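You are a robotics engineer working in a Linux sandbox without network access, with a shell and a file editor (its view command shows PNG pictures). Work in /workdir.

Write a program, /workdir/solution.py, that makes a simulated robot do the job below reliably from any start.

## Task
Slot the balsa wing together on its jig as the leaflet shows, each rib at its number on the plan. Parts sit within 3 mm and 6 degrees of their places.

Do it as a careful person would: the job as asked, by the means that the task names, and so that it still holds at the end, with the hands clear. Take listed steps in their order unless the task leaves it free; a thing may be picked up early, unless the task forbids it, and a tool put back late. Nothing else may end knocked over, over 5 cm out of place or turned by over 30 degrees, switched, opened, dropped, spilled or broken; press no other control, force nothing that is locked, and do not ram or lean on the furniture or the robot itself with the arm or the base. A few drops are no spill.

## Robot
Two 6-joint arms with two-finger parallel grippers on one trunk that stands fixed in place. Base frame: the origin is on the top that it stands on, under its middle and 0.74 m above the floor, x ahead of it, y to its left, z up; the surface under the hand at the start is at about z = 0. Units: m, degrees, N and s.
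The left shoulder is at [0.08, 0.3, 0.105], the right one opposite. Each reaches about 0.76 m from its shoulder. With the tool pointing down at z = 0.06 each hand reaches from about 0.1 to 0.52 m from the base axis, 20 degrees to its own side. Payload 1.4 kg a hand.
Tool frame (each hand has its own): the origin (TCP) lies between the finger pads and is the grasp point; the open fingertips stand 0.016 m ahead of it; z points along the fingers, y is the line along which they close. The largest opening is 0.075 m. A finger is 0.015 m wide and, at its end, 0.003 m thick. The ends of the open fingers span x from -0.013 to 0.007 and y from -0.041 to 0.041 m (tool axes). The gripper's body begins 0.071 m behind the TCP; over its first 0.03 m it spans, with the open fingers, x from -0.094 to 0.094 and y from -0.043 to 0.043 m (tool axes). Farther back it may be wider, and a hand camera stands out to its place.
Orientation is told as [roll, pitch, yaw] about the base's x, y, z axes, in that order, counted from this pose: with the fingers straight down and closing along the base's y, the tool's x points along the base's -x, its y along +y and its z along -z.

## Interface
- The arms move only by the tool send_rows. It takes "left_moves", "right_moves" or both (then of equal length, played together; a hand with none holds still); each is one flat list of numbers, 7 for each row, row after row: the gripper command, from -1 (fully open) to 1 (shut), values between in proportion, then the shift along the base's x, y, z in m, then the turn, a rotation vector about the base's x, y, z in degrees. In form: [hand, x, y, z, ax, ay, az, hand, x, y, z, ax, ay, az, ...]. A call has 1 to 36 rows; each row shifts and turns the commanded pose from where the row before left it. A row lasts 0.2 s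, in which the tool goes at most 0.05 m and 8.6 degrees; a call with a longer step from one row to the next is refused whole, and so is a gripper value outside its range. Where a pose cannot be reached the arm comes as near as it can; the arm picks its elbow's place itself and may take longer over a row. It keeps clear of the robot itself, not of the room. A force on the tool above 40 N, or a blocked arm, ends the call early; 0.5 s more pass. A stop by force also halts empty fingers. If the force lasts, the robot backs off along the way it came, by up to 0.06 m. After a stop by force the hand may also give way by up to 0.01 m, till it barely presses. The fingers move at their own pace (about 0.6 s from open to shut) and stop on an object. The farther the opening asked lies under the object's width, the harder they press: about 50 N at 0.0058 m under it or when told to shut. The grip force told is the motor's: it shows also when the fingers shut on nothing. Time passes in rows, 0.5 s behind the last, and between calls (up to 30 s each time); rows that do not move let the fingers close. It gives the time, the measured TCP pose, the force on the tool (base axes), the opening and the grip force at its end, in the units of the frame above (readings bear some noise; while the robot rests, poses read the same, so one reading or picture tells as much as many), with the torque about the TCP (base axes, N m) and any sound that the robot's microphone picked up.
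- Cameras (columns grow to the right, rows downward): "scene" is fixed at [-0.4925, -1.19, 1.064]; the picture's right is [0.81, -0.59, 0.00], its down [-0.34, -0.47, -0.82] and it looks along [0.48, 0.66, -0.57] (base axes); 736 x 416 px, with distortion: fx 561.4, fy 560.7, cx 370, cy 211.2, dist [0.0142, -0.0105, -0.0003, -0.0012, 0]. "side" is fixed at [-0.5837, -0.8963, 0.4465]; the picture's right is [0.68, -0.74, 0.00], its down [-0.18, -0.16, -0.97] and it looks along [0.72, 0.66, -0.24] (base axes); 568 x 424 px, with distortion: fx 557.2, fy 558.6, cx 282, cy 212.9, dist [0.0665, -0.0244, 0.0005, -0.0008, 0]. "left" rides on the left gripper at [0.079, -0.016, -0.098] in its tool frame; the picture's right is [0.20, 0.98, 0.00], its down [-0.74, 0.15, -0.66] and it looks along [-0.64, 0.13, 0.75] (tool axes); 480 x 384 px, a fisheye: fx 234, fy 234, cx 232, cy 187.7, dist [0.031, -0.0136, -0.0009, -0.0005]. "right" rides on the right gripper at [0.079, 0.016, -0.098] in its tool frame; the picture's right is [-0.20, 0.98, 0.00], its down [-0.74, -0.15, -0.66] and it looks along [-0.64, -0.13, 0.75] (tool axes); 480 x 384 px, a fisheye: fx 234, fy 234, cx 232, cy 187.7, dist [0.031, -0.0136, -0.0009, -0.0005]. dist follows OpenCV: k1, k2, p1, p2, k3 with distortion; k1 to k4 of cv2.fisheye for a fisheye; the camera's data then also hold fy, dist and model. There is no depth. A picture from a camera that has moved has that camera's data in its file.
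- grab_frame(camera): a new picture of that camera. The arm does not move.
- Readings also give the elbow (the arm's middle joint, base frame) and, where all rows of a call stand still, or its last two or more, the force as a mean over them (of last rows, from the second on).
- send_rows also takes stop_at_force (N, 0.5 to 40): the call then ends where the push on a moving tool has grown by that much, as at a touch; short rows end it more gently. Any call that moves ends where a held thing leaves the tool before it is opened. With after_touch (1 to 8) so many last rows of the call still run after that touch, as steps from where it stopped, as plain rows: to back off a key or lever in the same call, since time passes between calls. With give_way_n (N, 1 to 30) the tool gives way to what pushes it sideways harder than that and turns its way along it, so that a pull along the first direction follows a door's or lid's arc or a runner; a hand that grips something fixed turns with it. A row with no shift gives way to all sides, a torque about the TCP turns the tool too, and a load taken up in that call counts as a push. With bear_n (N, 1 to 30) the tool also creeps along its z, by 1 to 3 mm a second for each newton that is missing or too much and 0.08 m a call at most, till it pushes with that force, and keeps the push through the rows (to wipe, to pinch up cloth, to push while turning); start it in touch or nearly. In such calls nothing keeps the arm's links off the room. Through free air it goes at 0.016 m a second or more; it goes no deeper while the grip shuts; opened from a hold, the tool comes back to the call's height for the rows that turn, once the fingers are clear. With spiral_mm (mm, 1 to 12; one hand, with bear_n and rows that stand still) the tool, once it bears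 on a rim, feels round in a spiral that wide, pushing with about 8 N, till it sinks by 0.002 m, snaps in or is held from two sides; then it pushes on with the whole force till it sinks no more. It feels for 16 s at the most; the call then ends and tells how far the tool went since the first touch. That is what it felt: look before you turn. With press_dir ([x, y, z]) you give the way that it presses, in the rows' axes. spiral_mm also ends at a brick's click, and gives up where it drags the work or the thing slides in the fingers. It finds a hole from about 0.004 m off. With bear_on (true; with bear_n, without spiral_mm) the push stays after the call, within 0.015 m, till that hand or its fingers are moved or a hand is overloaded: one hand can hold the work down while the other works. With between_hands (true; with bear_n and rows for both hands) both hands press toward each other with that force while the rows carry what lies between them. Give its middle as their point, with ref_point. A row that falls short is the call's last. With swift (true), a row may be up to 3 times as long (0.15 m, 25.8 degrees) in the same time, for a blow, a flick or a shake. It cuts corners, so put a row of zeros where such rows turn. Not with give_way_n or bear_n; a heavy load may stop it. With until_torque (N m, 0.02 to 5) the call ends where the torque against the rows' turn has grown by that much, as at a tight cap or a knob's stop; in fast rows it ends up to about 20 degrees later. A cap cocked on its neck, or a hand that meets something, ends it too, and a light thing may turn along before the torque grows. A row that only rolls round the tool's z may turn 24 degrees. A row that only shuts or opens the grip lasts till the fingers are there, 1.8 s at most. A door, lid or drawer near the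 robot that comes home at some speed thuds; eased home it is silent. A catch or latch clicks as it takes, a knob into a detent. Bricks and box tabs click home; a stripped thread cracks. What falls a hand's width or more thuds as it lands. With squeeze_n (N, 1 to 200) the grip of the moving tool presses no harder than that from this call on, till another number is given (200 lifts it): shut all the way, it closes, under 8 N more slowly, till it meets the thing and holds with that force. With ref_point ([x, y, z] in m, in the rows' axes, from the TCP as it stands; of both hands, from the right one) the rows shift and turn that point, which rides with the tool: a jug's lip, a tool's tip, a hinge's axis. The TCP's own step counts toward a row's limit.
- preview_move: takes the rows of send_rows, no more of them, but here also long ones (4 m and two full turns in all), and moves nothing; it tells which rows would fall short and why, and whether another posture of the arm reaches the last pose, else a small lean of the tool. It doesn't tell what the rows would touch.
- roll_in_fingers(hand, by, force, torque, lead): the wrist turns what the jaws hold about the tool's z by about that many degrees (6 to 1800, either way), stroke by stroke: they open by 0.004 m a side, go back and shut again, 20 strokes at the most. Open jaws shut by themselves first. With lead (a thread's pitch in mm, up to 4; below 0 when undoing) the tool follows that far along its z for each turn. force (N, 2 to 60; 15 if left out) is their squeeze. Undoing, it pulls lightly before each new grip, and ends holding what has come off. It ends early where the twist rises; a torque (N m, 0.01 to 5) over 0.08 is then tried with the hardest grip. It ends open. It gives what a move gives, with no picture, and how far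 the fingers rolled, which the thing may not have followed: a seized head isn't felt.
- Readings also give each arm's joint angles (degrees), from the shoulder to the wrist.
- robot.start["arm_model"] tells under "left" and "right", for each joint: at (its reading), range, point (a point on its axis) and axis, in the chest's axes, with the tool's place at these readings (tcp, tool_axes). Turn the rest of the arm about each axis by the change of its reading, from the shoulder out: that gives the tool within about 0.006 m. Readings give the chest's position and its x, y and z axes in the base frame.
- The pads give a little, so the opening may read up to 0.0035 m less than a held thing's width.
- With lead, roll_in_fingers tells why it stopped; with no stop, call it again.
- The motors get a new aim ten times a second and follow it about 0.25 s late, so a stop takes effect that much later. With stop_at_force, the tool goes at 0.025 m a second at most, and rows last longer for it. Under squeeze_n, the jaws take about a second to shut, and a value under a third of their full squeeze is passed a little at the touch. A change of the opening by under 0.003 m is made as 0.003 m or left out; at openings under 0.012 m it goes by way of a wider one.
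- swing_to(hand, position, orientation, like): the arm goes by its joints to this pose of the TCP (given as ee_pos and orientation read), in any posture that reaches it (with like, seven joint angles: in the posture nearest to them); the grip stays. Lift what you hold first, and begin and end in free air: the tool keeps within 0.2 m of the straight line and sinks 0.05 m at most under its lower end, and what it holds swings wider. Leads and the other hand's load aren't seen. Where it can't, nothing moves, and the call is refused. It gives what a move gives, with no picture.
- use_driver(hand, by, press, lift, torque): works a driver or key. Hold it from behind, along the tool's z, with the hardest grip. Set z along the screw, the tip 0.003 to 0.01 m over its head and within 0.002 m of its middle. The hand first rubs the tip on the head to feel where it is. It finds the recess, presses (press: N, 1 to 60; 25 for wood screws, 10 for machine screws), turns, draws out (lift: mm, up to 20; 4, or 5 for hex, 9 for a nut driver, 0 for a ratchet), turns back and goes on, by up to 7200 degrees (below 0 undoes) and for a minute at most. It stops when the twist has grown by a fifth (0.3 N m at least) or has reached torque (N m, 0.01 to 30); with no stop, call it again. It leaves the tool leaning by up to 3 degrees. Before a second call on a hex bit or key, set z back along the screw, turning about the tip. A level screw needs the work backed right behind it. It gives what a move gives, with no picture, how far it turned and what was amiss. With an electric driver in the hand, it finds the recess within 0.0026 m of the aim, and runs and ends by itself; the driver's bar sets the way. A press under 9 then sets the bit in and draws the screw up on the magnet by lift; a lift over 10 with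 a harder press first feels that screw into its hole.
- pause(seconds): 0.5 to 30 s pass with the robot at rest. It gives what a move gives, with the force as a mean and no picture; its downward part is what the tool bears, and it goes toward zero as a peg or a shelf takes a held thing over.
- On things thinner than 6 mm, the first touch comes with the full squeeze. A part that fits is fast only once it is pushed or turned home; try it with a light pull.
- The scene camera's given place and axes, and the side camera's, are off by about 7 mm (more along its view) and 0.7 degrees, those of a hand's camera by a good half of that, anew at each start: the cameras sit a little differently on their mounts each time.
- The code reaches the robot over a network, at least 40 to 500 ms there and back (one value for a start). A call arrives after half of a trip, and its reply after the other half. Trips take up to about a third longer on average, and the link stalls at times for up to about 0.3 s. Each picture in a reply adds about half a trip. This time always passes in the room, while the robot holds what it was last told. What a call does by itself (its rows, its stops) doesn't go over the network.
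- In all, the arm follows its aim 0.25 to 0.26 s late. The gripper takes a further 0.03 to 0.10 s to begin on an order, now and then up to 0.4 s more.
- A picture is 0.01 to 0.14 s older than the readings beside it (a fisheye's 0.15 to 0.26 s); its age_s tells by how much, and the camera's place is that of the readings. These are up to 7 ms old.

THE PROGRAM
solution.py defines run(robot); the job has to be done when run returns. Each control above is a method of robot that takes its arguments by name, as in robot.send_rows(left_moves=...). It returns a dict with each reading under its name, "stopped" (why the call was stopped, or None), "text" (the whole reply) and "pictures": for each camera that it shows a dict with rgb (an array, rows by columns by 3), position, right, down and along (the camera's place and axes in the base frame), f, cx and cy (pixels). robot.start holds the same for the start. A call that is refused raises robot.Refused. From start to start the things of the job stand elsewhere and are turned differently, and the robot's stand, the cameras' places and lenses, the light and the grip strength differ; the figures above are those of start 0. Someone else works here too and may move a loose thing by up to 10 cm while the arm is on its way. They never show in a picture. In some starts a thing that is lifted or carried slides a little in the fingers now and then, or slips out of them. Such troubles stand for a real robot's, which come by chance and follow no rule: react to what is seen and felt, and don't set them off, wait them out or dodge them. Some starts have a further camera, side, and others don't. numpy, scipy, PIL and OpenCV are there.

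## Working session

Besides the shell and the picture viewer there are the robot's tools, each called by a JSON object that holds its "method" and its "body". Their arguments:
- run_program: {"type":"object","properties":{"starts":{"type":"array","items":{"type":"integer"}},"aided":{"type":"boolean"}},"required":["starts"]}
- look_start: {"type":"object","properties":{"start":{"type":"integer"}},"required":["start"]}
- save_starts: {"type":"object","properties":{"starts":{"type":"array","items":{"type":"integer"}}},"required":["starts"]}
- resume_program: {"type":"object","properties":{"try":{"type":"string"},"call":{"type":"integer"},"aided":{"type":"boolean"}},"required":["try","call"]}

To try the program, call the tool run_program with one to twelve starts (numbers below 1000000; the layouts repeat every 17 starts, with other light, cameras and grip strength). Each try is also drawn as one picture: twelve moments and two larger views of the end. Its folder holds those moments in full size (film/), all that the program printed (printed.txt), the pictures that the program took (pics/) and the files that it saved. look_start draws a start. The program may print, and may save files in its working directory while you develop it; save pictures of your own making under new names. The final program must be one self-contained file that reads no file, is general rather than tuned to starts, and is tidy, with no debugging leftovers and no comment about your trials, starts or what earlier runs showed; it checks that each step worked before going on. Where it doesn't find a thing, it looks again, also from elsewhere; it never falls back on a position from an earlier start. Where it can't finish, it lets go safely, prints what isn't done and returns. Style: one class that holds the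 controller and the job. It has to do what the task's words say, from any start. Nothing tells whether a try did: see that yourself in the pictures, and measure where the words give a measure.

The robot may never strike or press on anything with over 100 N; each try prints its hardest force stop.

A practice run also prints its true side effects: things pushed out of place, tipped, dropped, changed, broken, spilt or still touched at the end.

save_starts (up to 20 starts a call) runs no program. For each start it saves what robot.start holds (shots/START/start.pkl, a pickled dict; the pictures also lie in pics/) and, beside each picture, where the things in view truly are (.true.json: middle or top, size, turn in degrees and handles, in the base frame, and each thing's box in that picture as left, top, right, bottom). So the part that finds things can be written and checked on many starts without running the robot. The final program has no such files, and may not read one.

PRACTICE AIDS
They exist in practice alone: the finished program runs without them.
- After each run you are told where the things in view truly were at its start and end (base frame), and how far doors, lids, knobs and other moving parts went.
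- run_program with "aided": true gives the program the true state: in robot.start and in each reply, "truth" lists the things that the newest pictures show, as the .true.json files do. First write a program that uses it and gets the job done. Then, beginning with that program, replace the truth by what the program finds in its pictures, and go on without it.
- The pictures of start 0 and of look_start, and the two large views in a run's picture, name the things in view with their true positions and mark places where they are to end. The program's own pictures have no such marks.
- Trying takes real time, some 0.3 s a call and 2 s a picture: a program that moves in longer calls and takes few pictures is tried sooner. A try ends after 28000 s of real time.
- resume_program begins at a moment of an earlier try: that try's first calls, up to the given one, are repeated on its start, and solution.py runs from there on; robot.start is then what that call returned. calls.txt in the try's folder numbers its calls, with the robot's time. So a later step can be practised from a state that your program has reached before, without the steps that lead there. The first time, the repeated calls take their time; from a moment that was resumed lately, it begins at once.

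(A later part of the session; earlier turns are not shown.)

```bash
cd /workdir && sed -n 280,560p src/d_builder.py
```

```text
        joints, share = backward(arm.chain, corners)[0], np.linspace(0, 1, 200)[:, None]
        for start, end, first, last in zip(corners, corners[1:], joints, joints[1:]):
            frames = forward(arm.chain, first + (last - first) * share)[0]
            frames[:, :3, 3] = start[:3, 3] + (end[:3, 3] - start[:3, 3]) * share
            lows = self.lowest(hand, frames)
            frames[:, 2, 3] += (min(lows[0], lows[-1]) - lows).clip(0)
            frames = within_reach(arm.chain, frames)
            rows = np.cumsum(rows_for(base_step(frames[:-1], frames[1:]), speed))
            commands += list(frames[1:][np.searchsorted(rows, np.linspace(0, rows[-1], int(rows[-1]) + 2)[1:])])
        self.send(hand, commands, rest)

    def settle(self, hand, tool):
        """Go to a pose near by and shake the joints free of their friction."""
        self.move(hand, tool, speed=0.3, rest=0)
        self.send(hand, self.commands_for(hand, [tool] * 10, np.linspace(1.2, 0, 10)))

    def lowest(self, hand, tools):
        """The height of the lowest point of the fingertips and what they hold, at each of these poses."""
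        load = [apply(self.things[name].frame, self.shapes[name].corners) for name in self.carried_by(hand)]
        return (tools[..., 2, :3] @ np.vstack([[0, 0, FINGERTIP], *load]).T).min(-1) + tools[..., 2, 3]

    def raised(self, hand, tool):
        """A pose lifted till the hand and its load clear everything on the table."""
        return shift(z=max(0, HEADROOM - self.lowest(hand, tool))) @ tool

    def in_lane(self, hand, tool):
        """A pose shifted to where the hand and its load can turn between the robot and the leaflet."""
        jig, middle, radius = self.where("jig"), tool[:3, 3], 0.06
        for name in self.carried_by(hand):
            middle = apply(tool @ self.things[name].frame, self.shapes[name].middle)
            radius = self.parts[name].length / 2
        back = min(0, self.far_limit - radius - apply(inverse(jig), middle)[0])
        return shift(max(back, NEAR_LIMIT + radius - middle[0])) @ tool

    def travel(self, hand, tool):
        """Go over everything to above a pose, with the other arm out of the way.

        A stick is carried with its far end up, where the leaflet leaves more room.
        """
        self.park(other_hand(hand))
        start, end = self.raised(hand, self.where(hand)), self.raised(hand, tool)
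        far = "jig" in self.things and norm(base_step(start, end) / np.repeat([0.05, 15 * DEG], 3)) > 1
        tilt = FAR_END_UP * any(name in STICKS for name in self.carried_by(hand))
        lane = [self.raised(hand, moved(self.in_lane(hand, corner), tilt)) for corner in (start, end) if far]
        self.move(hand, start, *lane, end)

    def aside(self, hand, x, y, z, yaw=0):
        """A pose with the fingers down; y and yaw count toward the hand's own side."""
        side = np.sign(self.arms[hand].chain.points[0, 1])
        return shift(x, side * y, z) @ turn(yaw=side * yaw) @ DOWN

    def park(self, hand):
        if not self.arms[hand].parked:
            self.move(hand, self.raised(hand, self.where(hand)), self.aside(hand, 0.24, 0.42, 0.13, 30))
            self.arms[hand].parked = True

    def spare(self, hand, tools):
        """For these poses: how many degrees an arm's joints have to spare, and its elbow's bend."""
        arm = self.arms[hand]
        joints, reached = backward(arm.chain, self.where(None, f"{hand} foot") @ tools)
        joints -= arm.offset
        spare = np.minimum(joints - arm.chain.limits[0], arm.chain.limits[1] - joints).min(-1) / DEG
        return np.where(reached, spare, -20), joints[..., 2] / DEG

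    def effort(self, hand, tools):
        """How awkward these poses are for an arm; infinite where it has no room to spare."""
        spare, elbow = self.spare(hand, tools)
        return np.where((spare > 5) & (elbow > 20), (2.4 - spare / 6).clip(0) ** 2 + (2 - elbow / 35).clip(0) ** 2, np.inf)

    def handiest(self, tools, costs):
        """The hand and the one of these poses for which effort and cost come to the least."""
        costs = [self.effort(hand, tools) + costs for hand in HANDS]
        hand, index = np.unravel_index(np.argmin(costs), np.shape(costs))
        return HANDS[hand], tools[index]

    def off_the_feet(self, places):
        """Those of these poses that aren't close to where an arm stands."""
        feet = np.array([arm.chain.points[0, :2] for arm in self.arms.values()])
        return [place for place in places if norm(feet - place[:2, 3]).min() > 0.17]

    # ---- finding things

    def chart(self, views, heights, part=None):
        """A top view without the wood that known parts explain or that can't be this part's."""
        known = [name for name in ORDER if name in self.things]
        for view in views:
            explained = covered(self.sketch(view), known) > 0
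            view.explained = grown(explained | other_wood(view, part.shape) if part else explained, 2)
        return mosaic(views, self.coarse_grid, heights + np.zeros(self.coarse_grid.places.shape[:2]))

    def best_views(self, views, name, frame):
        return sorted(views, key=lambda view: -visibility(view.lens, view.clear, view.camera, self.shapes[name], frame))

    def inspect(self, name, afresh=False):
        """Bring an open hand to where its camera sees a part best; afresh, from another side than last time."""
        shape, frame = self.shapes[name], self.where(name)
        middle = apply(frame, shape.middle)
        tools = [shift(*middle[:2]) @ turn(yaw=yaw) @ shift(x, y, 0.09) @ DOWN
                 for x, y, yaw in product(np.arange(-0.15, 0.1, 0.04), np.arange(-0.16, 0.17, 0.04), range(-150, 151, 30))]
        tools, options = np.array([tool for tool in self.off_the_feet(tools) if 0.17 < tool[0, 3] < 0.43]), []
        tools = tools[self.clashes(shift(z=-25 * MM) @ tools, FULL_GAP, self.obstacles(name)) == 0]
        for hand, arm in self.arms.items():
            for tool, effort in zip(tools, self.effort(hand, tools)):
                camera = tool @ arm.mount
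                if effort < np.inf and not (afresh and self.side @ unit(camera[:3, 3] - middle) > 0.85):
                    merit = visibility(arm.lens, arm.clear, camera, shape, frame)
                    options.append((merit / (4 + arm.parked + effort), hand, tool))
        _, hand, tool = max(options, key=lambda option: option[0])
        self.arms[hand].gap, self.side = FULL_GAP, unit((tool @ self.arms[hand].mount)[:3, 3] - middle)
        self.travel(hand, tool)
        return hand

    def sweep(self, hand, attempt=0):
        """Look over a hand's half of the table, from other places at each attempt."""
        views, wander = [], self.random.uniform(-1, 1, (4, 4)) * [0.02, 0.05, 0.01, 20] * bool(attempt)
        self.arms[hand].gap = FULL_GAP
        for place in wander + [(0.27, 0.05, 0.13, 0), (0.36, 0.1, 0.1, -80), (0.35, 0.24, 0.12, -80), (0.34, 0.38, 0.12, 0)]:
            self.travel(hand, self.where(f"{hand} foot") @ self.aside(hand, *place))
            views.append(self.look(hand))
        return views

    def find_fixture(self, name, views):
        """Seek the jig, or a rack with its parts in it, in these views.

        The sticks look much alike one notch farther on, so those places are weighed against each other in the same views.
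        """
        members = {name: np.eye(4), **RACKS.get(name, {})}
        guesses = likely_places([(self.shapes[member], frame) for member, frame in members.items()],
                                *self.chart(views, 15 * MM), self.coarse_grid, [0, 1] if name in RACKS else [1, 2], 3)
        trials = [self.try_place(self.best_views(views, name, frame)[:1], members, frame, doubt(7, 2))
                  for frame in guesses]
        self.say(name, [(round(t.match, 2), round(t.size), (t.frame[:3, 3] * 1e3).round()) for t in trials])
        trials = [trial for trial in trials if trial.match > (0.2 if name in RACKS else 0.5) and trial.size > 100]
        best = max(trials, key=lambda trial: trial.size * (trial.match - 0.15), default=None)
        if best and name == "stick rack":
            views = self.best_views(views, name, best.frame)[:2]
            best = max((self.try_place(views, members, best.frame @ shift(y=notches * STATIONS.step * MM), doubt(4, 1))
                        for notches in (-1, 0, 1)), key=lambda trial: trial.match)
        if best and name not in self.things:
            level = shift(z=-best.frame[2, 3]) @ levelled(best.frame)
            self.believe(name, None, level, doubt((2, 2, 0.2), (0.05, 0.05, 0.7)) * (name in RACKS))
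            for member, frame in RACKS.get(name, {}).items():
                self.believe(member, name, frame, part_doubt(self.parts[member], *PLAY))
        return best

    def calibrate(self, hand):
        """Find the jig, by which all places are reckoned, and learn an arm's errors from looks at it."""
        arm = self.arms[hand]
        for x, y in ((0.26, 0.06), (0.24, -0.02), (0.26, 0.2), (0.34, 0.1), (0.2, 0.1), (0.3, 0.35)):
            self.travel(hand, self.aside(hand, x, y, 0.12))
            view = self.snap(hand)
            trial = self.find_fixture("jig", [view])
            if trial:
                break
        else:
            raise RuntimeError("the jig isn't to be seen")
        fit, arm.clear = trial.fits[0], view.clear
        for floor in (doubt(6, 2), doubt(2, 0.6), doubt(0.7, 0.2)):
            frame, slopes = self.relate("jig", f"{hand} camera")
            self.absorb(slopes, fit.firmness, fit.firmness @ own_step(frame, fit.frame), floor)
        for *place, gap in ((0, 0.08, 0.07, 0, 20), (0.04, 0.04, 0.08, -45, 50), (0.04, 0.05, 0.11, -90, 20)):
            arm.gap = gap * MM
            self.travel(hand, self.where("jig") @ self.aside(hand, *place))
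            self.look(hand)

    def number_ribs(self, views):
        """Tell the ribs in the rack apart by where their tails end. Gives those that aren't among them."""
        reach, wood, looks = np.arange(66, 110, 0.5), 0, 0
        line = np.stack(np.broadcast_arrays(reach, np.arange(-2, 3)[:, None], 7), -1) * MM
        for view in views:
            rack = inverse(view.camera) @ self.where("rib rack")
            pixels = project(view.lens, np.array([apply(rack @ slot, line) for slot in RIB_SLOTS]))
            clear = lookup(view.clear, pixels).all(1)
            wood, looks = wood + resample(view.traits[..., 0], pixels).max(1) * clear, looks + clear
        tails = reach[0] + (wood / looks.clip(1)).sum(1) / 2 - 1
        misses = abs(tails - rib_tail(np.arange(1, 10))[:, None]).clip(0, 3)
        slots = linear_sum_assignment(misses)[1]
        self.say('tails', slots, tails[slots] - rib_tail(np.arange(1, 10)))
        for name, slot in zip(RIBS, slots):
            self.believe(name, "rib rack", RIB_SLOTS[slot], part_doubt(self.parts[name], *PLAY))
        return [name for name, miss, slot in zip(RIBS, misses, slots) if miss[slot] > 2.5]

    def find_rack(self, rack, views):
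        for attempt in range(1, 5):
            if self.find_fixture(rack, views):
                views = [self.look(self.inspect(name)) for name in list(RACKS[rack])[1::3]]
                unmatched = self.number_ribs(views) if rack == "rib rack" else []
                absent = [name for name in RACKS[rack]
                          if name in unmatched or not any(self.shows(view, name) for view in views)]
                itself = self.try_place(views, {rack: np.eye(4)}, self.where(rack), doubt(1, 0.3))
                found = itself.match > 0.17 and len(absent) <= 0.6 * len(RACKS[rack])
                self.say('absent', absent, round(itself.match, 2))
                for name in absent if found else [rack, *RACKS[rack]]:
                    del self.things[name]
                if found:
                    return views
            views = [view for hand in HANDS for view in self.sweep(hand, attempt)]
        raise LookupError(f"the {rack} isn't to be seen")

    def try_part(self, views, name, frame, ground=None):
        """Fit a part to views from a guessed pose, and score the fit; a stick is tried either way round.

        Where the ground's heights are given, the guess is a rough one.
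        """
        part, views = self.parts[name], self.best_views(views, name, frame)
        if ground is not None:
            covariance = part_doubt(part, (20, 5, 6), (0.3, 1 / part.length, 1 / part.length))
            frame = fit_wood(views[:4], part.shape, frame, covariance, partial(self.height_at, ground))
            if fresh_wood(views[:2], apply(frame, part.spine)) < 0.25:
                return []
        covariance = part_doubt(part, (3, 1.5, 1.5), (1 + part.width / (8 * MM), 0.3 / part.length, 1))
        trials = [self.try_place(views[:2], {name: np.eye(4)}, frame, covariance)]
        if name in STICKS and trials[0].match > 0.25:
            first, slides = trials.pop().frame, np.arange(-48, 49) * MM
            for frame in (first, first @ about_middle(part.shape, turn(yaw=180))):
                scores = sum(slide_scores(view, edge_marks(view, self.sketch(view, {name: frame}), name, view.clear),
                                          inverse(view.camera) @ frame, slides) for view in views[:2])
                self.say('   cand slide', slides[scores.argmax()] / MM, scores.max().round(1), np.median(scores).round(1))
                frame = frame @ shift(y=slides[scores.argmax()])
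                trials.append(self.try_place(views[:2], {name: np.eye(4)}, frame, doubt(1.5, 0.7)))
        for trial in trials:
            bare = np.concatenate([[1]] + [fit.bare for fit in trial.fits])
            fresh = fresh_wood(views[:2], apply(trial.frame, part.spine))
            trial.score = trial.size * (trial.match - 0.25) * min(1, 0.5 + fresh) - bare.sum() / 5
            trial.good = trial.match > 0.3 + 4 / (trial.size + 1) and bare.mean() * part.length < 16 * MM
            self.say('   cand', name, round(trial.score, 1), (trial.frame[:3, 3] * 1e3).round(), round(np.arctan2(trial.frame[1, 0], trial.frame[0, 0]) / DEG), round(trial.match, 2), round(trial.size), bare.sum(), len(bare), round(fresh, 2))
        return [trial for trial in trials if trial.good]

    def spot(self, name, views):
        """Seek a part in the wood that no other part explains: where it is believed to be, or else all over.

        One that was lost may lean on something or lie on its side.
        """
        part, grid, all_over = self.parts[name], self.coarse_grid, name not in self.things
        if not all_over:
            self.forget(name)
        likely = [self.last_seen[name]] + [self.where("jig") @ part.seat] * all_over if name in self.last_seen else []
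        heights, guesses = self.heights(), list(likely)
        bed = cv2.morphologyEx(heights, cv2.MORPH_CLOSE, np.ones((41, 41), np.uint8))
        ground = cv2.morphologyEx(heights, cv2.MORPH_OPEN, np.ones((15, 15), np.uint8))
        chart = self.chart(views, self.height_at(bed, grid.places) + part.shape.middle[2], part)
        if all_over:
            guesses += [shift(z=np.percentile(self.height_at(bed, apply(frame, part.shape.corners)), 70)) @ frame
                        for frame in likely_places([(part.shape, np.eye(4))], *chart, grid, [0], 5)]
        trials = [trial for frame in likely for trial in self.try_part(views, name, frame)]
        for frame, angle in product(guesses, np.linspace(-90, 90, 9) if all_over and likely and part.sides else [0]):
            trials += self.try_part(views, name, frame @ rolled(part.shape, angle), ground)
        trials = [trial for trial in trials if not self.buried(apply(trial.frame, part.spine), heights)]
        if trials:
            best = max(trials, key=lambda trial: trial.score)
            self.believe(name, None, best.frame, part_doubt(part, (1.5, 1, 1), (1, 0.7, 0.7)))
        return bool(trials)

    def find(self, name, views=()):
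        """Seek a part in the views at hand and then all over the table, and make sure of it by a look of its own."""
        for attempt in range(5):
            if views and self.spot(name, views):
                if self.spot(name, [self.look(self.inspect(name, afresh=attempt > 1)), *views]):
                    return
            views = [view for hand in HANDS for view in self.sweep(hand, attempt)]
        raise LookupError(f"the {name} isn't to be seen")

    def survey(self):
        views = []
        for hand in HANDS:
            self.calibrate(hand)
            views += self.sweep(hand)
        for rack in reversed(RACKS):
            views += self.find_rack(rack, views)
        for name in reversed(ORDER):
            if name not in self.things:
                self.find(name, views)
                x, y, _ = apply(self.where(name, "jig"), self.shapes[name].corners).T
                self.far_limit = max(self.far_limit, *(x + 0.02) * (abs(y) < LEAFLET_REACH - 0.05))

    # ---- choosing a grip

    def clashes(self, tools, gap, heights):
        """How deep (mm) the gripper would dig into what stands on the table at each of these poses."""
        hull = np.vstack([shape.samples["point"][::2] + [0, side * gap / 2, 0] for side, shape in self.fingers.items()])
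        hull = np.vstack([hull[hull[:, 2] > -15 * MM], GRIPPER_BODY])
```

```bash
cd /workdir && sed -n 560,820p src/d_builder.py
```

```text
        hull = np.vstack([hull[hull[:, 2] > -15 * MM], GRIPPER_BODY])
        points = hull @ np.swapaxes(tools[..., :3, :3], -1, -2) + tools[..., None, :3, 3]
        return (self.height_at(heights, points) - points[..., 2]).max(-1).clip(0) / MM

    def stance(self, name, tool=DOWN):
        """The stance of a part, upright or on a side, whose top faces a hand in this pose."""
        part, up = self.parts[name], -tool[:3, 2] @ self.where(name)[:3, :3]
        return max([part, *part.sides], key=lambda stance: stance.on_floor[2, :3] @ up + 0.2 * (stance is part))

    def tightness(self, stance, tools, heights, openings):
        """The cost of each opening (the first axis) round a part: what the fingers meet as they shut, and how narrow it is.

        A wide part is tipped over by a finger that comes down on its edge, so it needs a wide opening the most. For the
        others, a narrow one has the best chance where all seem to clash.
        """
        clashes = np.maximum.accumulate([self.clashes(tools, stance.width + opening, heights) for opening in openings])
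        return (clashes.T + (openings[-1] - openings) / MM * (1 if stance.wide else 0.2 - clashes.T.clip(max=10) / 30)).T

    def gap_for(self, name, tool, openings):
        stance, heights = self.stance(name, tool), cv2.dilate(self.obstacles(name), None, iterations=2)
        return stance.width + openings[self.tightness(stance, tool, heights, openings).argmin()]

    def grip_costs(self, stance, frames, heights, openings):
        """The cost of each hand and grip (the last two axes) for a part at each of these poses."""
        tools = (np.array(frames)[:, None] @ stance.grips).reshape(-1, 4, 4)
        high = tools.copy()
        high[:, 2, 3] += np.repeat([HEADROOM - apply(frame, stance.shape.corners)[:, 2].min() for frame in frames],
                                   len(stance.grips)).clip(0)
        clashes = self.tightness(stance, tools, heights, openings).min(0)
        costs = np.array([self.effort(hand, tools) + self.effort(hand, high) + clashes for hand in HANDS])
        return np.swapaxes(costs.reshape(2, len(frames), -1), 0, 1) + stance.costs / 2

    def rests(self, name, heights):
        """Free places that bear a part level: on the jig's board, beside it and on the empty rib rack."""
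        shape, found = self.shapes[name], []
        near, firm = cv2.dilate(heights, np.ones((21, 21), np.uint8)), cv2.erode(heights, np.ones((5, 5), np.uint8))
        places = [self.where("jig") @ shift(x * MM, y * MM) for x in (-33, 20, 70, 168, -92) for y in range(-120, 121, 40)]
        if not self.carried_by("rib rack"):
            places += [self.where("rib rack") @ shift(20 * MM, y * MM) for y in (-82, -16, 16, 82)]
        for place, yaw in product(self.off_the_feet(places), range(0, 360, 30)):
            frame = place @ turn(yaw=yaw) @ shift(*-shape.middle[:2])
            points = apply(frame, shape.samples["point"])
            frame[2, 3] = self.height_at(near, points).max()
            borne = (shape.samples["point"] - shape.middle)[self.height_at(firm, points) > frame[2, 3] - MM]
            stance = np.minimum(borne.max(0, initial=0), -borne.min(0, initial=0)) / np.ptp(shape.corners, axis=0)
            if stance[:2].min() > 0.2 and points[:, 0].min() > NEAR_LIMIT:
                found.append(frame)
        return found

    def plan(self, name, failures):
        """A hand and a grip for a part, and where to set it down if no grip takes it to its seat in one go.

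        A wide part that is to be set down first may be fetched with the fingers leaning across it, or by its rim.
        """
        part, heights = self.parts[name], self.obstacles(name)
        fetches = np.array(list(product((0, -9, 9, -18, 18), (0, 3))) if part.wide else [(0, 0)])
        offsets = np.array([shift(z=rise * MM) @ about_middle(part.shape, turn(roll=lean)) for lean, rise in fetches])
        here = self.grip_costs(part, self.where(name) @ offsets, cv2.dilate(heights, None, iterations=2), OPENINGS)
        here += (abs(fetches) @ [0.15, 0.4])[:, None, None] + failures * self.random.random(here.shape)
        there = self.grip_costs(part, [self.where("jig") @ part.seat @ part.way[-1]], heights, np.array([-2 * MM]))[0]
        costs, rest = here[:1] + there, None
        rests = self.rests(name, heights) if costs.min() > DETOUR else []
        if rests:
            between, onward = self.grip_costs(part, rests, heights, OPENINGS[-1:]), there
            for _ in range(2):
                by_rest = between + (between + onward).min((1, 2), keepdims=True) + DETOUR
                onward = np.minimum(there, by_rest.min(0) + DETOUR)
            totals = (here.min(0) + by_rest).min((1, 2))
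            if totals.min() < costs.min():
                costs, rest = here + between[totals.argmin()], rests[totals.argmin()]
        if costs.min() > 40:
            self.lose(name, f"no grip reaches the {name}")
        fetch, hand, grip = np.unravel_index(costs.argmin(), costs.shape)
        self.say('plan', name, HANDS[hand], 'grip', grip, 'fetch', fetches[fetch], round(costs.min(), 1), 'direct', round((here[0] + there).min(), 1), None if rest is None else (rest[:3, 3] * 1e3, round(np.arctan2(rest[1, 0], rest[0, 0]) / DEG)))
        return HANDS[hand], offsets[fetch] @ part.grips[grip], rest

    # ---- handling a part

    def watch(self, hand, name):
        """Look, and make sure of a part; it may have slid in the fingers or been moved."""
        part, held = self.parts[name], self.things[name].parent == hand
        change = part_doubt(part, *(SLIDE if held else SHOVE)) + part_doubt(part, (0, 0, 0), (part.width / (12 * MM), 0, 0))
        self.loosen(name, change / 25)
        view = self.look(hand)
        for share in (1, 9, 0):
            if name in self.carried_by(other_hand(hand)) or self.shows(view, name, min(share, 1) * change):
                return view
            self.loosen(name, share * change)
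            self.track(self.track(view))
        self.lose(name, f"the {name} isn't where it was")

    def steer(self, hand, name, aim, tolerance):
        """Settle, look and correct till the fingertips, and the line that they pinch, lie close to aim().

        Where they touch down a little early, they stay that much higher.
        """
        arm, line, rise = self.arms[hand], np.array([[-0.07, 0, FINGERTIP], [0.07, 0, FINGERTIP]]), np.eye(4)
        for gain in (0.8, 0.6, 0.5, 0.4, 0.4):
            tool = rise @ aim()
            if self.spare(hand, tool)[0] < 1.5:
                raise RuntimeError(f"the {hand} arm doesn't reach where the {name} needs it")
            self.settle(hand, tool)
            if self.bearing(hand) > 4.5:
                rise = shift(z=base_step(aim(), self.where(hand))[2] + 0.5 * MM)
            else:
                arm.trim += gain * (base_step(self.read_tool(hand), arm.command) - arm.trim).clip(-TRIM_STEP, TRIM_STEP)
            if rise[2, 3] > 5 * MM:
                raise RuntimeError(f"the {hand} hand has come down on something")
            self.watch(hand, name)
            self.say('   steer', mmdeg(base_step(tool, self.where(hand))), 'aim', mmdeg(base_step(tool, aim())), 'trim', mmdeg(arm.trim), self.bearing(hand))
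            if norm(apply(tool, line) - apply(aim(), line)).max() > 25 * MM:
                raise RuntimeError(f"the {name} has moved")
            miss = norm((apply(self.where(hand), line) - apply(rise @ aim(), line)) * [1, 1, 0.6]).max()
            if miss < tolerance:
                break
        if miss > 2.5 * tolerance:
            raise RuntimeError(f"the {hand} hand doesn't get to where the {name} needs it")

    def holds(self, hand, name):
        """Whether the fingers have stopped at a part's width."""
        width, gap = self.stance(name, self.where(hand)).width, self.reading[f"{hand}_finger_gap"]
        return self.arms[hand].gap == 0 and abs(gap - width) < 1.8 * MM + 0.1 * width

    def pinch(self, hand, name):
        """Shut the fingers gently on a part between them, which squares it to them.

        The first touch on a thin part can jolt the arm to a stop, so the order may have to be repeated. A plain stick's
        sides look alike, so it is the width felt that tells how it lies.
        """
        arm, part, seen = self.arms[hand], self.parts[name], self.stance(name, self.where(hand))
        for arm.gap in (seen.width + 1.5 * MM, 0):
            try:
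                self.send(hand, [], rest=4, squeeze_n=SQUEEZE)
            except RuntimeError as trouble:
                print(trouble)
                self.send(hand, [], rest=4, squeeze_n=SQUEEZE)
        self.say('   gap', self.reading[hand + '_finger_gap'] / MM)
        stance = min([seen] + [part, *part.sides] * part.plain,
                     key=lambda stance: abs(stance.width - PADS_GIVE - self.reading[f"{hand}_finger_gap"]))
        self.things[name].frame = self.things[name].frame @ about_middle(part.shape, spin(part.along, stance.roll - seen.roll))
        if not self.holds(hand, name):
            self.lose(name, f"the fingers haven't got the {name}")
        frame = self.where(name, hand)
        across = frame[:3, abs(frame[1, :3]).argmax()]
        twist = np.cross(across, [0, np.sign(across[1]), 0]) * [0.5 if stance.wide else 1, 1, 1]
        frame = moved(shift(z=FINGERTIP), np.r_[0, 0, 0, twist]) @ shift(z=-FINGERTIP) @ frame
        frame[1, 3] = -frame[1, 2] * part.shape.middle[2]
        self.believe(name, hand, frame, part_doubt(part, (0.7, 0.3, 0.5), (0.5 + abs(twist[0]) / DEG / 2, 0.3, 0.3)))
        if stance is not seen:
            raise RuntimeError(f"the {name} has another side up than it seemed")

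    def grasp(self, hand, name, grip):
        """Steer the fingers round a part, with a halt just above it where room is scarce, and shut them."""
        def aim(height=0):
            return shift(z=height) @ self.where(name) @ grip

        self.arms[hand].gap = self.gap_for(name, aim(), OPENINGS)
        self.travel(hand, aim())
        self.steer(hand, name, lambda: self.raised(hand, aim()), 5 * MM)
        if self.arms[hand].gap < self.stance(name, aim()).width + OPENINGS[-1]:
            self.steer(hand, name, lambda: aim(13 * MM), 1.6 * MM)
        self.steer(hand, name, aim, 1.6 * MM)
        self.pinch(hand, name)

    def lift(self, hand, name):
        tool = self.where(hand)
        self.send(hand, self.commands_for(hand, [shift(z=z * MM) @ tool for z in range(2, 22, 3)], 0.5), rest=0)
        self.move(hand, self.raised(hand, tool), speed=0.5, rest=0)
        if not self.holds(hand, name):
            raise RuntimeError(f"the {name} has left the fingers")

    def way_out(self, name):
        """The place where a part is gripped, and the shift into free room that it needs if the fingers can't get round it."""
        part, stance, frame, heights = self.parts[name], self.stance(name), self.where(name), self.obstacles(name)
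        tools, spine = frame @ stance.grips, apply(frame, part.spine)
        spine = spine[norm(spine - tools[stance.costs.argmin(), :3, 3]).argsort()[:5]]
        across, shifts = unit(np.cross(frame[:3, part.along], [0, 0, 1])), np.arange(-45, 46) * MM
        walls = shifts[(self.height_at(heights, spine + shifts[:, None, None] * across) > spine[:, 2] + 2 * MM).any(1)]
        middle = (walls[walls > 0].min(initial=shifts[-1]) + walls[walls < 0].max(initial=shifts[0])) / 2
        hindrance = (self.clashes(tools, stance.width + OPENINGS[2], heights) + stance.costs).min()
        self.say('way out', name, round(middle / MM, 1), round(hindrance, 1), 'roll', round(np.arcsin(frame[2, part.across]) / DEG), across, self.vs_truth(name))
        return spine[0], across * middle * (hindrance > 4)

    def pull_free(self, name, place, way):
        """Bear on a part with shut fingers at this place, and draw it along that way."""
        tools = np.array([pose(place) @ turn(0, pitch, yaw) @ DOWN @ shift(z=-FINGERTIP)
                          for pitch, yaw in product((0, -20, 20), range(0, 360, 15))])
        skew = norm(tools[:, :2, 2]) + abs(tools[:, :3, 0] @ unit(way))
        hand, tool = self.handiest(tools, 3 * skew + self.clashes(tools, OPENINGS[0], self.obstacles(name)))
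        self.arms[hand].gap, start = OPENINGS[0], shift(z=20 * MM) @ tool
        self.travel(hand, start)
        self.settle(hand, start)
        self.look(hand)
        tool = moved(start, base_step(self.where(hand), start))
        for _ in range(40):
            tool = pose(2.5 * MM * (unit(way) if self.bearing(hand) > 3.5 else DOWN[:3, 2])) @ tool
            self.send(hand, self.commands_for(hand, [tool] * 4, np.linspace(0.6, 0, 4)), rest=0)
            self.say('   pull', mmdeg(base_step(start, tool))[:3], mmdeg(base_step(start, self.where(hand))), self.reading[hand + '_contact_force'])
            if base_step(start, self.where(hand))[:3] @ unit(way) > norm(way) + 2.5 * MM:
                break
        self.believe(name, hand, self.where(None, hand) @ pose(way) @ self.where(name), doubt(1, 1))
        self.release(hand, name)

    def plan_handover(self, name):
        """For a part on its side: the hand that picks it up, its grip, the other's grip and the part's pose between them."""
        part, side, options = self.parts[name], self.stance(name), []
        here = self.grip_costs(side, [self.where(name)], cv2.dilate(self.obstacles(name), None, iterations=2), OPENINGS)[0]
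        apart = abs(np.subtract.outer(*((stance.grips @ shift(-8 * MM))[:, part.along, 3] for stance in (side, part))))
        crowding = np.where(apart > 35 * MM, (4 - apart / (20 * MM)).clip(0), np.inf)
        for yaw in (-30, 30, 150, 210):
            meeting = MEETING @ turn(yaw=yaw + 90 * part.along) @ spin(part.along, side.roll / 2) @ shift(*-part.shape.middle)
            giver = int(meeting[1, 2] > 0)
            costs = crowding + np.add.outer(self.effort(HANDS[giver], meeting @ side.grips) + here[giver],
                                            self.effort(HANDS[1 - giver], meeting @ part.grips) + part.costs)
            give, take = np.unravel_index(costs.argmin(), costs.shape)
            options.append((costs.min(), HANDS[giver], side.grips[give], part.grips[take], meeting))
            self.say('handover', yaw, HANDS[giver], give, take, round(costs.min(), 1), round(here[giver][give], 1), round(apart[give, take], 3))
        cost, *choice = min(options, key=lambda option: option[0])
        if cost > 40:
            self.lose(name, f"no grip reaches the {name} as it lies")
        return choice

    def stand_up(self, name):
        """Pick up a part that lies on its side and pass it to the other hand, which takes it by its top."""
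        giver, give, take, meeting = self.plan_handover(name)
        taker = other_hand(giver)
        self.grasp(giver, name, give)
        self.lift(giver, name)
        self.travel(giver, meeting @ give)
        self.steer(giver, name, lambda: meeting @ inverse(self.things[name].frame), 5 * MM)
        try:
            self.arms[taker].gap = self.parts[name].width + 2 * OPENINGS[-1]
            self.move(taker, meeting @ take @ shift(z=-0.12), meeting @ take @ shift(z=-0.04))
            for back, tolerance in ((25 * MM, 4 * MM), (0, 2 * MM)):
                self.steer(taker, name, lambda: self.where(name) @ take @ shift(z=-back), tolerance)
            self.pinch(taker, name)
        finally:
            free = giver if self.carried_by(taker) else taker
            self.arms[free].gap = self.stance(name, self.where(free)).width + OPENINGS[-1]
            self.send(free, [], rest=4)
            self.move(free, self.where(free) @ shift(z=-0.12), speed=0.3)

    def follow(self, hand, name, descent, level, wiggle=0):
        """Go to a level on a held part's way and learn from the sideways lag. Gives the height and the lag."""
        reach, rows = self.parts[name].length / 2, 32 if wiggle else 6
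        tools = np.array(descent.way[::-1]) @ inverse(self.things[name].frame)
        steps = base_step(np.broadcast_to(tools[0], tools.shape), tools)

        def on_way(height):
            step = np.array([np.interp(height, steps[:, 2], column) for column in steps.T])
            return np.r_[step[:2], height, step[3:]] + descent.probe

        phases = np.linspace(0, np.pi, rows)[:, None]
        sways = wiggle * (2 * np.sin(phases)).clip(0, 1) * np.sin(phases * [10, 8, 0, 0, 0, 6]) * [1, 1, 0, 0, 0, 1.5 / reach]
        path = [moved(tools[0], on_way(height) + descent.lean + sway)
                for height, sway in zip(np.interp(range(rows), [-1, 2], [descent.level, level]), sways)]
        self.send(hand, self.commands_for(hand, path, (np.arange(rows)[::-1] / 4).clip(0, 0.6)), rest=0)
        step = base_step(tools[0], self.where(hand))
        lag = on_way(max(level, step[2] - MM)) - step
        descent.level, descent.lean = level, (descent.lean + 0.5 * lag).clip(-LEAN, LEAN)
        self.say('     down', round(level / MM, 1), mmdeg(step), 'lean', mmdeg(descent.lean)[[0, 1, 5]], 'W' * bool(wiggle), self.bearing(hand))
```

```bash
cd /workdir && cat src/b_shapes.py; cat dev/stub_pull.py; cat tools/dl.sh
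```

```text
# ------------------------------------------------------------------ shapes

COLOURS = dict(mat=(0.50, 0.50, 0.50), paper=(1.0, 1.0, 1.0), board=(0.45, 0.30, 0.20),
               blue=(0.27, 0.46, 0.72), steel=(0.68, 0.68, 0.66), rack=(0.30, 0.30, 0.31),
               balsa=(1.05, 0.90, 0.62), ply=(0.98, 0.74, 0.48), beech=(0.95, 0.72, 0.45),
               walnut=(0.60, 0.39, 0.28), cedar=(0.86, 0.49, 0.33), finger=(0.26, 0.26, 0.26))
BOARD = 12
REAR = 46
SWEEP = 0.1125
STATIONS = range(160, -161, -40)
POSTS = (140, -100)
PINS = [(94.85 + SWEEP * y, y) for y in (100, -140)]
FINGERTIP = 16 * MM


def ring(u, v, radius, count):
    return [(u + radius * np.cos(a), v + radius * np.sin(a)) for a in np.arange(count) * 2 * np.pi / count]


def notch(at, half, rim, floor, chamfer=1.5):
    """A chamfered notch of an outline; half is negative where the outline runs backward."""
    wide, knee = half + np.sign(half) * chamfer, rim + np.sign(floor - rim) * chamfer
    return [(at - wide, rim), (at - half, knee), (at - half, floor),
            (at + half, floor), (at + half, knee), (at + wide, rim)]


def loft(colour, *pairs):
    """A solid between two loops; further pairs of loops are holes through it."""
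    return Record(colour=colour, sides=colour, pairs=pairs)


def prism(colour, axis, span, *loops):
    return loft(colour, *[[np.insert(np.array(loop, float), axis, end, 1) for end in span] for loop in loops])


def box(colour, x, y, z):
    return prism(colour, 2, z, [(x[0], y[0]), (x[1], y[0]), (x[1], y[1]), (x[0], y[1])])


def make_shape(solids, lines=()):
    """Faces, edges and sample points of solids. Lines (start, end, half spacing) are printed on the first one."""
    loops, colours, edges = [], [], []
    for solid in solids:
        cap, hull = len(loops), ConvexHull(np.vstack(solid.pairs[0])).equations
        for hole, pair in enumerate(solid.pairs):
            low, high = np.array(pair, float) * MM
            if (np.cross(low, np.roll(low, -1, 0)).sum(0) @ (high - low).mean(0) > 0) == bool(hole):
                low, high = low[::-1], high[::-1]
            if not hole:
                loops += [low[::-1], high]
                colours += [COLOURS[solid.colour]] * 2
            first = len(loops)
            for i in range(len(low)):
                loops.append(np.array([low[i - 1], low[i], high[i], high[i - 1]]))
                recess = -(hull @ [*loops[-1].mean(0) / MM, 1]).max()
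                colours.append(np.multiply(COLOURS[solid.sides], max(1 - 0.11 * recess, 0.55)))
                edges += [(low[i - 1], low[i], (cap, first + i), 0), (high[i - 1], high[i], (cap + 1, first + i), 0),
                          (low[i], high[i], (first + i, first + (i + 1) % len(low)), 0)]
    edges += [(np.array(a) * MM, np.array(b) * MM, (1, 1), half * MM) for a, b, half in lines]
    starts, ends, faces, halves = map(np.array, zip(*edges))
    normals = np.array([unit(np.cross(p - p[0], np.roll(p, -1, 0) - p[0]).sum(0)) for p in loops])
    runs, lengths, printed = ends - starts, norm(ends - starts), faces[:, 0] == faces[:, 1]
    red, green, blue = np.log(colours[0])
    shape = Record(loops=loops, normals=normals, centres=np.array([p.mean(0) for p in loops]), corners=starts,
                   middle=(starts.min(0) + starts.max(0)) / 2, colours=np.array(colours),
                   hue=(red - green) / max(red - blue, 0.1), sheen=np.zeros((len(loops), 1)))

    counts = np.ceil(lengths / (6 * MM)).astype(int) * ~printed
    edge, index = spread(counts)
    share = ((index[:, None] + [0, 1]) / counts[edge, None])[..., None]
    shape.pieces, shape.piece_faces = starts[edge, None] * (1 - share) + ends[edge, None] * share, faces[edge]

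    counts = np.ceil(lengths / np.where(lengths > 30 * MM, 4 * MM, 2 * MM) - 0.3).astype(int).clip(1)
    edge, index = spread(counts)
    along = runs[edge] / (counts[edge, None] + 0.4)
    shape.sample_faces = faces[edge]
    shape.sharp = ((normals[faces[:, 0]] * normals[faces[:, 1]]).sum(1) < 0.85)[edge]
    shape.samples = dict(point=starts[edge] + along * (index[:, None] + 0.7), along=along, printed=printed[edge],
                         across=np.cross(unit(along), [0, 0, 1]) * halves[edge, None],
                         stretch=edge * 20 + index // 10)
    return shape


def jig_shape():
    board = box("paper", (-59.75, 135.35), (-211.5, 191.7), (0, BOARD))
    board.sides = "board"
    solids = [board, box("blue", (-37.9, 61.9), (168.7, 179.8), (BOARD, BOARD + 22)),
              box("blue", (2, 27.9), (-202.9, -194.8), (BOARD, BOARD + 5.9))]
    for y, (x, gap) in product(POSTS, ((0, 2.8), (REAR, 2.3))):
        post = ((gap, 0), (9, 0), (9, 8.1), (gap + 1.5, 8.1), (gap, 6.6))
        solids.append(box("steel", (x - gap, x + gap), (y - 1.5, y + 1.5), (BOARD, BOARD + 3.5)))
        solids += [prism("blue", 1, (y - 5, y + 5), [(x + side * u, BOARD + v) for u, v in post]) for side in (-1, 1)]
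    for pin in PINS:
        rings = [[(*p, BOARD + z) for p in ring(*pin, radius, 12)] for z, radius in ((0, 2.5), (9, 2.5), (11, 1.5))]
        solids += [loft("steel", rings[:2]), loft("steel", rings[1:])]
    lines = [((-37, y, BOARD), (86 + SWEEP * y, y, BOARD), 1.55) for y in STATIONS[:-1]]
    lines += [((x, 167, BOARD), (x, -160, BOARD), half) for x, half in ((0, 2.55), (REAR, 2.05), (-31.28, 4.05))]
    lines += [((x + 160 * SWEEP, 160, BOARD), (x - 160 * SWEEP, -160, BOARD), 0) for x in (81.84, 104.02)]
    return make_shape(solids, lines)


def rib_rack_shape():
    ends = [-149] + [33 * slot + side for slot in range(-4, 5) for side in (-1.9, 1.9)] + [149]
    rails = [box("blue", (x - 4.7, x + 4.7), y, (6, 13.5)) for x in (-20, 60) for y in zip(ends[::2], ends[1::2])]
    return make_shape([box("rack", (-38, 71.5), (-148.5, 148.5), (0, 6))] + rails)


def stick_rack_shape():
    solids = [box("rack", (74, 94), (-97.2, 87.2), (0, 3.6))]
    for y in (95, -105):
        solids.append(box("rack", (-13.8, 182), (y - 7.8, y + 7.8), (0, 12)))
        for (x, gap), side in product(((0, 3), (32, 2.5), (64, 4.5), (98, 3.5)), (-1, 1)):
            solids.append(box("blue", (x + side * gap, x + side * (gap + 5.6)), (y - 5.8, y + 5.8), (12, 15.6)))
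    return make_shape(solids)


def spar_shape(colour, width, height, floor):
    outline = [(-175, 0)] + [p for y in sorted(POSTS) for p in notch(y, 1.8, 0, 4)] + [(168, 0), (168, height)]
    outline += [p for y in STATIONS for p in notch(y, -1.75, height, floor)] + [(-175, height)]
    return make_shape([prism(colour, 0, (-width / 2, width / 2), outline)])


def trailing_edge_shape():
    outline = [(104, -162), (104, 168), (81.85, 168)]
    for y in STATIONS:
        outline += [(81.85, y + 2.2), (87.75, y + 2.2), (87.75, max(y - 2.2, -161.9)), (81.85, y - 2.2)]
    outline = [(x + SWEEP * y, y) for x, y in outline[:-1]]
    flat = inverse(TRAILING_EDGE)[:2]
    loops = [np.array(loop) @ flat[:, :2].T + flat[:, 3] / MM for loop in [outline] + [ring(*p, 2.8, 8) for p in PINS]]
    return make_shape([prism("balsa", 2, (0, 7.1), *loops)])


def rib_tail(number):
    return 109.5 - 4.5 * number


def rib_shape(number):
    tail = rib_tail(number)
    outline = [(-38, 4.5), (-35, 0)] + notch(0, 2.8, 0, 7.2) + notch(REAR, 2.4, 0, 5.8) + [(tail, 0)]
    outline += [(tail * share, z) for share, z in ((1, 7), (0.8, 12.2), (0.6, 16.7), (0.4, 20.5), (0.2, 23.2))]
    outline += notch(0, -3.35, 24, 16.3, 1.7)
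    outline += [(-12, 22.7), (-20, 19.7), (-26.9, 15), (-26.9, 3.3), (-35.5, 3.3), (-35.5, 8), (-38, 8)]
    shape = make_shape([prism("ply", 1, (-1.5, 1.5), outline, ring(-14.7, 9.9, 3.3, 8), ring(33.9, 9.9, 3.3, 8))])
    shape.sheen[:2] = 0.27
    return shape


def tip_shape():
    outline = [(-36.5, 15)]
    for x, half in ((0, 3), (REAR, 2.5)):
        outline += [(x - half, 15), (x - half, 1.9), (x + half, 1.9), (x + half, 15)]
    outline += [(85, 15), (83.5, 10.5), (78, -0.3), (60.1, -10.2), (36.8, -15.2), (12.4, -16.2), (-9.9, -13.3),
                (-24.9, -6.4), (-34.7, 4.6)]
    return make_shape([prism("balsa", 2, (0, 16), outline)])


def finger_shape(side):
    """One finger in the tool's axes, with the gripper shut."""
    stations = ((16, -5.9, -0.1, 2.92), (-11.1, -29.3, 0.63, 7.72), (-53.3, -68.7, 3.73, 25.4), (-61, -90, 3.73, 25.4))
    loops = [[(x, side * y, z) for x, y in ((6.5, inner), (6.5, outer), (far, outer), (far, inner))]
             for z, far, inner, outer in stations]
    return make_shape([loft("finger", pair) for pair in zip(loops, loops[1:])])


TRAILING_EDGE = shift(93 * MM) @ turn(yaw=-np.arctan(SWEEP) / DEG)
STICKS = ("main spar", "rear spar", "trailing edge", "dowel", "top spar")
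RIBS = tuple(f"rib {number}" for number in range(1, 10))
ORDER = STICKS[:3] + RIBS + ("tip block",) + STICKS[3:]
RIB_SLOTS = [shift(0, 33 * MM * slot, 6 * MM) for slot in range(-4, 5)]
STICK_BERTHS = [shift(x * MM, y * MM, 12 * MM) for x, y in ((0, 0), (32, 0), (150.4, -5.1), (64, -8), (98, -8))]
RACKS = {"stick rack": dict(zip(STICKS, STICK_BERTHS)), "rib rack": dict(zip(RIBS, RIB_SLOTS))}


def about_middle(shape, change):
    return shift(*shape.middle) @ change @ shift(*-shape.middle)


def rolled(shape, angle):
    """A shape's pose on the floor when it has rolled by an angle about its length."""
    frame = about_middle(shape, spin(np.ptp(shape.corners, axis=0).argmax(), angle))
    return shift(z=-apply(frame, shape.corners)[:, 2].min()) @ frame


def make_stance(shape, angle, width, holds):
    """How a part is pinched across its width when it has rolled by an angle.

    Each hold (best first) is a place along the part and the fingertips' height above the floor.
    """
    size, frame, grips, costs = np.ptp(shape.corners, axis=0), rolled(shape, angle), [], []
    for (place, height), flip, pitch in product(holds, (0, 180), range(-40, 41, 10)):
        tip = np.eye(3)[size.argmax()] * place + [0, 0, height + 8 * abs(np.sin(pitch * DEG)) * (width > 3)]
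        grips.append(pose(tip * MM) @ turn(0, pitch, flip - 90 * size.argmax()) @ DOWN @ shift(3 * MM, 0, -FINGERTIP))
        costs.append(25 * ((place - holds[0][0]) * MM / size.max()) ** 2 + (height > holds[0][1]) + (pitch / 20) ** 2)
    return Record(shape=shape, roll=angle, on_floor=frame, width=width * MM, wide=width > 25,
                  grips=inverse(frame) @ np.array(grips), costs=np.array(costs))


def make_part(shape, seat, width, holds, way, plain=False):
    """A part, upright, with its seat on the jig, the way into it and its stances on either side.

    The way lists its poses in the seat's axes, beginning in free air. A plain stick goes in either way round, and only
    the root stop tells its place lengthwise.
    """
    size, upright = np.ptp(shape.corners, axis=0), make_stance(shape, 0, width, holds)
    along, side_height = int(size.argmax()), max(0.5, width / 2 - 2)
    side_holds = [(place, side_height) for place in ((-20, 20, -60, 60) if along else (-18,))]
    return Record(**vars(upright), seat=shift(z=BOARD * MM) @ seat, length=size.max(), along=along, across=1 - along,
                  spine=shape.middle + np.outer(np.linspace(-0.5, 0.5, 21), np.eye(3)[along] * size), way=way, plain=plain,
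                  sides=[make_stance(shape, angle, size[2] / MM, side_holds) for angle in (-90, 90)])


def make_parts():
    def way(*places):
        return [shift(0, y * MM, z * MM) for y, z in places]

    def bays(height):
        return [(y, height) for y in (-20, 20, -60, 60)]

    dowel = make_shape([prism("beech", 1, (-162, 168), ring(0, 4, 3.97, 16))])
    top_spar = make_shape([box("cedar", (-2.95, 2.95), (-162, 168), (0, 8))])
    past_stop = way((-5, 16), (1, 11), (0.8, 3), (0, 0))
    heel_first = [frame @ shift(0.5 * MM, -16.2 * MM) @ turn(roll=17) @ shift(y=16.2 * MM)
                  for frame in way((-0.5, 17), (0.6, 7), (1.2, 0))]
    nose_first = [shift(z=z * MM) @ turn(pitch=pitch) for z, pitch in ((19, -1.5), (4, -1.5), (0, 0))]
    root_first = [shift(x * MM, y * MM, z * MM) @ turn(roll=roll)
                  for x, y, z, roll in ((-0.7, -4, 24, -3), (-0.7, -4, 18, -3), (-0.7, 4, 13, -3), (0, 3, 0, 0))]
    parts = {
        "main spar": make_part(spar_shape("walnut", 5, 14.1, 7.1), shift(), 5, bays(4), past_stop),
        "rear spar": make_part(spar_shape("balsa", 4, 11.1, 5.5), shift(REAR * MM), 4, bays(3), past_stop),
        "trailing edge": make_part(trailing_edge_shape(), TRAILING_EDGE, 22, bays(1.8), way((0, 16), (0, 0))),
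        "tip block": make_part(tip_shape(), shift(y=-178 * MM), 31, [(21, 9.5)], heel_first),
        "dowel": make_part(dowel, shift(-31.25 * MM, 0, 3.3 * MM), 8, bays(0), root_first, plain=True),
        "top spar": make_part(top_spar, shift(z=16.3 * MM), 6, bays(1), way((-4, 14), (-3.5, 0)), plain=True)}
    clear_of_blocks = {1: [(rib_tail(1) - 30, 6)], 9: [(14, 17.5)]}
    for number, (name, y) in enumerate(zip(RIBS, STATIONS), 1):
        holds = [(21, 10), *clear_of_blocks.get(number, ())]
        parts[name] = make_part(rib_shape(number), shift(y=y * MM), 3, holds, nose_first)
    parts["dowel"].sides = []
    return parts


def part_doubt(part, millimetres, degrees):
    """Like doubt, about a part's middle, with the axes named in this order: along the part, across it, up."""
    order, middle = [part.along, part.across, 2], adjoint(shift(*part.shape.middle))
    return middle @ doubt(np.array(millimetres)[order], np.array(degrees)[order]) @ middle.T


import sys; sys.path.insert(0,'/workdir/dev')
from debug import *
def run(robot):
    names={t['name']:t for t in robot.start['truth']}
    t=robot.start['time_s']
    st,n=min(((710,484),(700,358),(700,469)),key=lambda c:abs(float(open(f'/workdir/runs/050_start{c[0]}/calls.txt').read().splitlines()[c[1]-1].split()[1])-t))
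    twin,lost={710:(608,'rib 2'),700:(615,'rib 6')}[st]
    first=pickle.load(open(f'/workdir/shots/{st}/start.pkl','rb'))
    class P:
        start=first; Refused=robot.Refused
        def __getattr__(s,k): return getattr(robot,k)
    R=Replay(42,twin); k=min(k for k in R.snaps if len(R.snaps[k]['things'])>=22); old=R.snaps[k]['things']
    def job(b):
        b.reading=b.robot.pause(seconds=0.5)
        for h in HANDS: b.arms[h].command=b.read_tool(h); b.note_joints(h)
        for h in HANDS: b.park(h)
        RACKS['jig']={name:b.parts[name].seat for name in ORDER[:ORDER.index(lost)]}
        believe=b.believe; b.believe=lambda n,p,f,c: believe(n,p,f,c*(n!='jig'))
        for h in HANDS: b.calibrate(h)
        del RACKS['jig'], b.believe
        for name in (*RACKS,*ORDER[ORDER.index(lost):]):
            o=old[name]
            if o.parent: b.believe(name,o.parent,o.frame,part_doubt(b.parts[name],*PLAY))
            else: b.believe(name,None,b.where('jig')@inverse(old['jig'].frame)@o.frame,doubt((2,2,.2),(.05,.05,.7)))
        b.forget(lost)
        find=b.find
        def once(*a):
            del b.find; raise RuntimeError('lost')
        b.find=once
        b.fit(lost)
    go(P(),job)
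#!/bin/bash
# dl.sh run start from to pattern
f=$(printf "/workdir/runs/%03d_start%s/dbg.txt" $1 $2)
awk -v a=$3 -v b=$4 '{n=substr($1,2)+0; if(n>=a&&n<=b) print}' $f | grep -E "$5" | sed -E 's/([0-9]\.[0-9])[0-9]+([] ,])/\1\2/g; s/ +/ /g; s/\[ /[/g; s/ \]/]/g' | cut -c1-${6:-150}
```

```bash
cd /workdir && tools/dl.sh 54 710 0 130 "steer|gap|handover|TROUBLE|way out|pull" 190 | cut -c1-190 | head -70
```

```text
[20] TROUBLE lost
[47] way out rib 2 -6.0 12.5 roll 90 [-1. 0.0 0.] [-3.1 -31.8 -0.3]
[53] pull [2.0 2.6 -2.8] [0.4 3.5 -3.0 0.5 -0.0 0.6] [2.4, -2.2, 0.4]
[54] pull [2.0 2.6 -5.3] [0.6 2.5 -5.0 0.5 -0.1 0.1] [0.5, -1.5, 0.5]
[55] pull [2.0 2.6 -7.8] [1.2 2.6 -8.5 0.5 -0.1 0.2] [-2.5, 1.7, -0.4]
[56] pull [2.0 2.6 -10.3] [0.6 3.8 -11.2 0.4 -0.0 0.4] [3.0, -3.0, 0.1]
[57] pull [2.0 2.6 -12.8] [0.2 3.1 -13.7 0.5 -0.0 0.1] [2.1, -1.3, -0.2]
[58] pull [2.0 2.6 -15.3] [1. 2.9 -15.2 0.4 -0.1 0.1] [-1.1, 1.2, -0.3]
[59] pull [2.0 2.6 -17.8] [-0.0 3.4 -18.5 0.5 -0.1 0.0] [1.4, -1.2, 0.7]
[60] pull [2.0 2.6 -20.3] [0.9 2.8 -20.7 0.5 -0.1 0.0] [-2.2, 1.9, -0.8]
[61] pull [2.0 2.6 -22.8] [0.8 3.4 -23.1 0.5 -0.1 0.0] [-1.9, 1.6, 0.1]
[62] pull [2.0 2.6 -25.3] [0.3 3.2 -24.0 0.4 -0.2 -0.0] [-1.8, 0.8, 5.8]
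[63] pull [4.5 2.4 -25.3] [1.3 4.1 -24. 0.5 0.0 0.2] [-2.5, 0.9, 6.3]
[64] pull [7.0 2.3 -25.3] [1.7 4.8 -23.8 0.7 0.6 0.5] [-0.8, -2.4, 8.8]
[65] pull [9.5 2.1 -25.3] [2.1 5.1 -23.9 0.7 1.1 0.6] [-1.0, -3.0, 9.8]
[66] pull [12.0 2.0 -25.3] [4.0 6.9 -23.6 1.0 1.6 0.7] [-0.9, -1.6, 5.7]
[67] pull [14.5 1.9 -25.3] [4.6 7.9 -23.4 1.3 1.7 0.8] [1.1, -1.7, 7.1]
[68] pull [17.0 1.7 -25.3] [9.3 6.9 -23.6 1.2 1.6 0.8] [-4.4, 2.1, 3.4]
[74] way out rib 2 -0.5 1.0 roll 90 [-1. 0.0 0.] [-2.3 -31.0 -0.2]
[74] handover -30 left 2 4 4.5 2.7 0.045
[74] handover 30 left 15 4 4.0 2.7 0.054
[74] handover 150 right 11 12 11.0 8.5 0.036
[74] handover 210 right 11 4 10.4 8.5 0.043
[78] steer [-3.3 1.0 -2.8 -0.4 0.2 0.4] aim [0.1 -0.1 0.0 0.1 0.1 0.0] trim [1.3 0.5 1.6 0.4 -0.1 -0.2] -2.1
[81] steer [0.3 -0.2 -0.6 -0.0 -0. 0.3] aim [-0.0 -0.0 0.2 0.0 -0.1 -0.0] trim [1.3 0.8 1.8 0.5 -0.1 -0.4] -0.7
[84] steer [-0.5 -0.0 -0.9 0.0 0.2 0.0] aim [-0.0 0.1 -0.4 -0.2 -0.2 -0.0] trim [1.7 0.6 2.4 0.4 -0.2 -0.5] -2.4
[86] gap 0.0
[86] TROUBLE the fingers haven't got the rib 2
[109] way out rib 2 -0.5 2.6 roll 90 [-1. 0.0 0.] [-2.5 -31.1 -0.4]
[109] handover -30 left 2 4 4.6 2.8 0.045
[109] handover 30 left 2 4 4.6 2.8 0.045
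[109] handover 150 right 11 12 11.1 8.7 0.036
[109] handover 210 right 11 4 10.5 8.7 0.043
[114] steer [0.2 -2.4 1.7 0.4 0.0 0.2] aim [0.1 -0.1 -0. -0.0 -0.0 0.0] trim [-0.5 1.2 -0.1 -0.3 -0.0 -0.1] -0.6
[117] steer [0.5 -0.5 1.0 -0.1 -0.0 -0.0] aim [-0.0 0.2 0.3 0.0 -0.0 -0.0] trim [-1.1 1.3 -0.8 -0.2 0.0 -0.1] 0.3
[120] steer [0.1 0.3 0.5 -0.0 0.1 0.0] aim [-0.1 0.2 0.2 0.0 0.0 0.1] trim [-1.4 0.6 -1.0 -0.2 -0.0 -0.1] -0.6
[122] gap 0.0
[122] TROUBLE the fingers haven't got the rib 2
```

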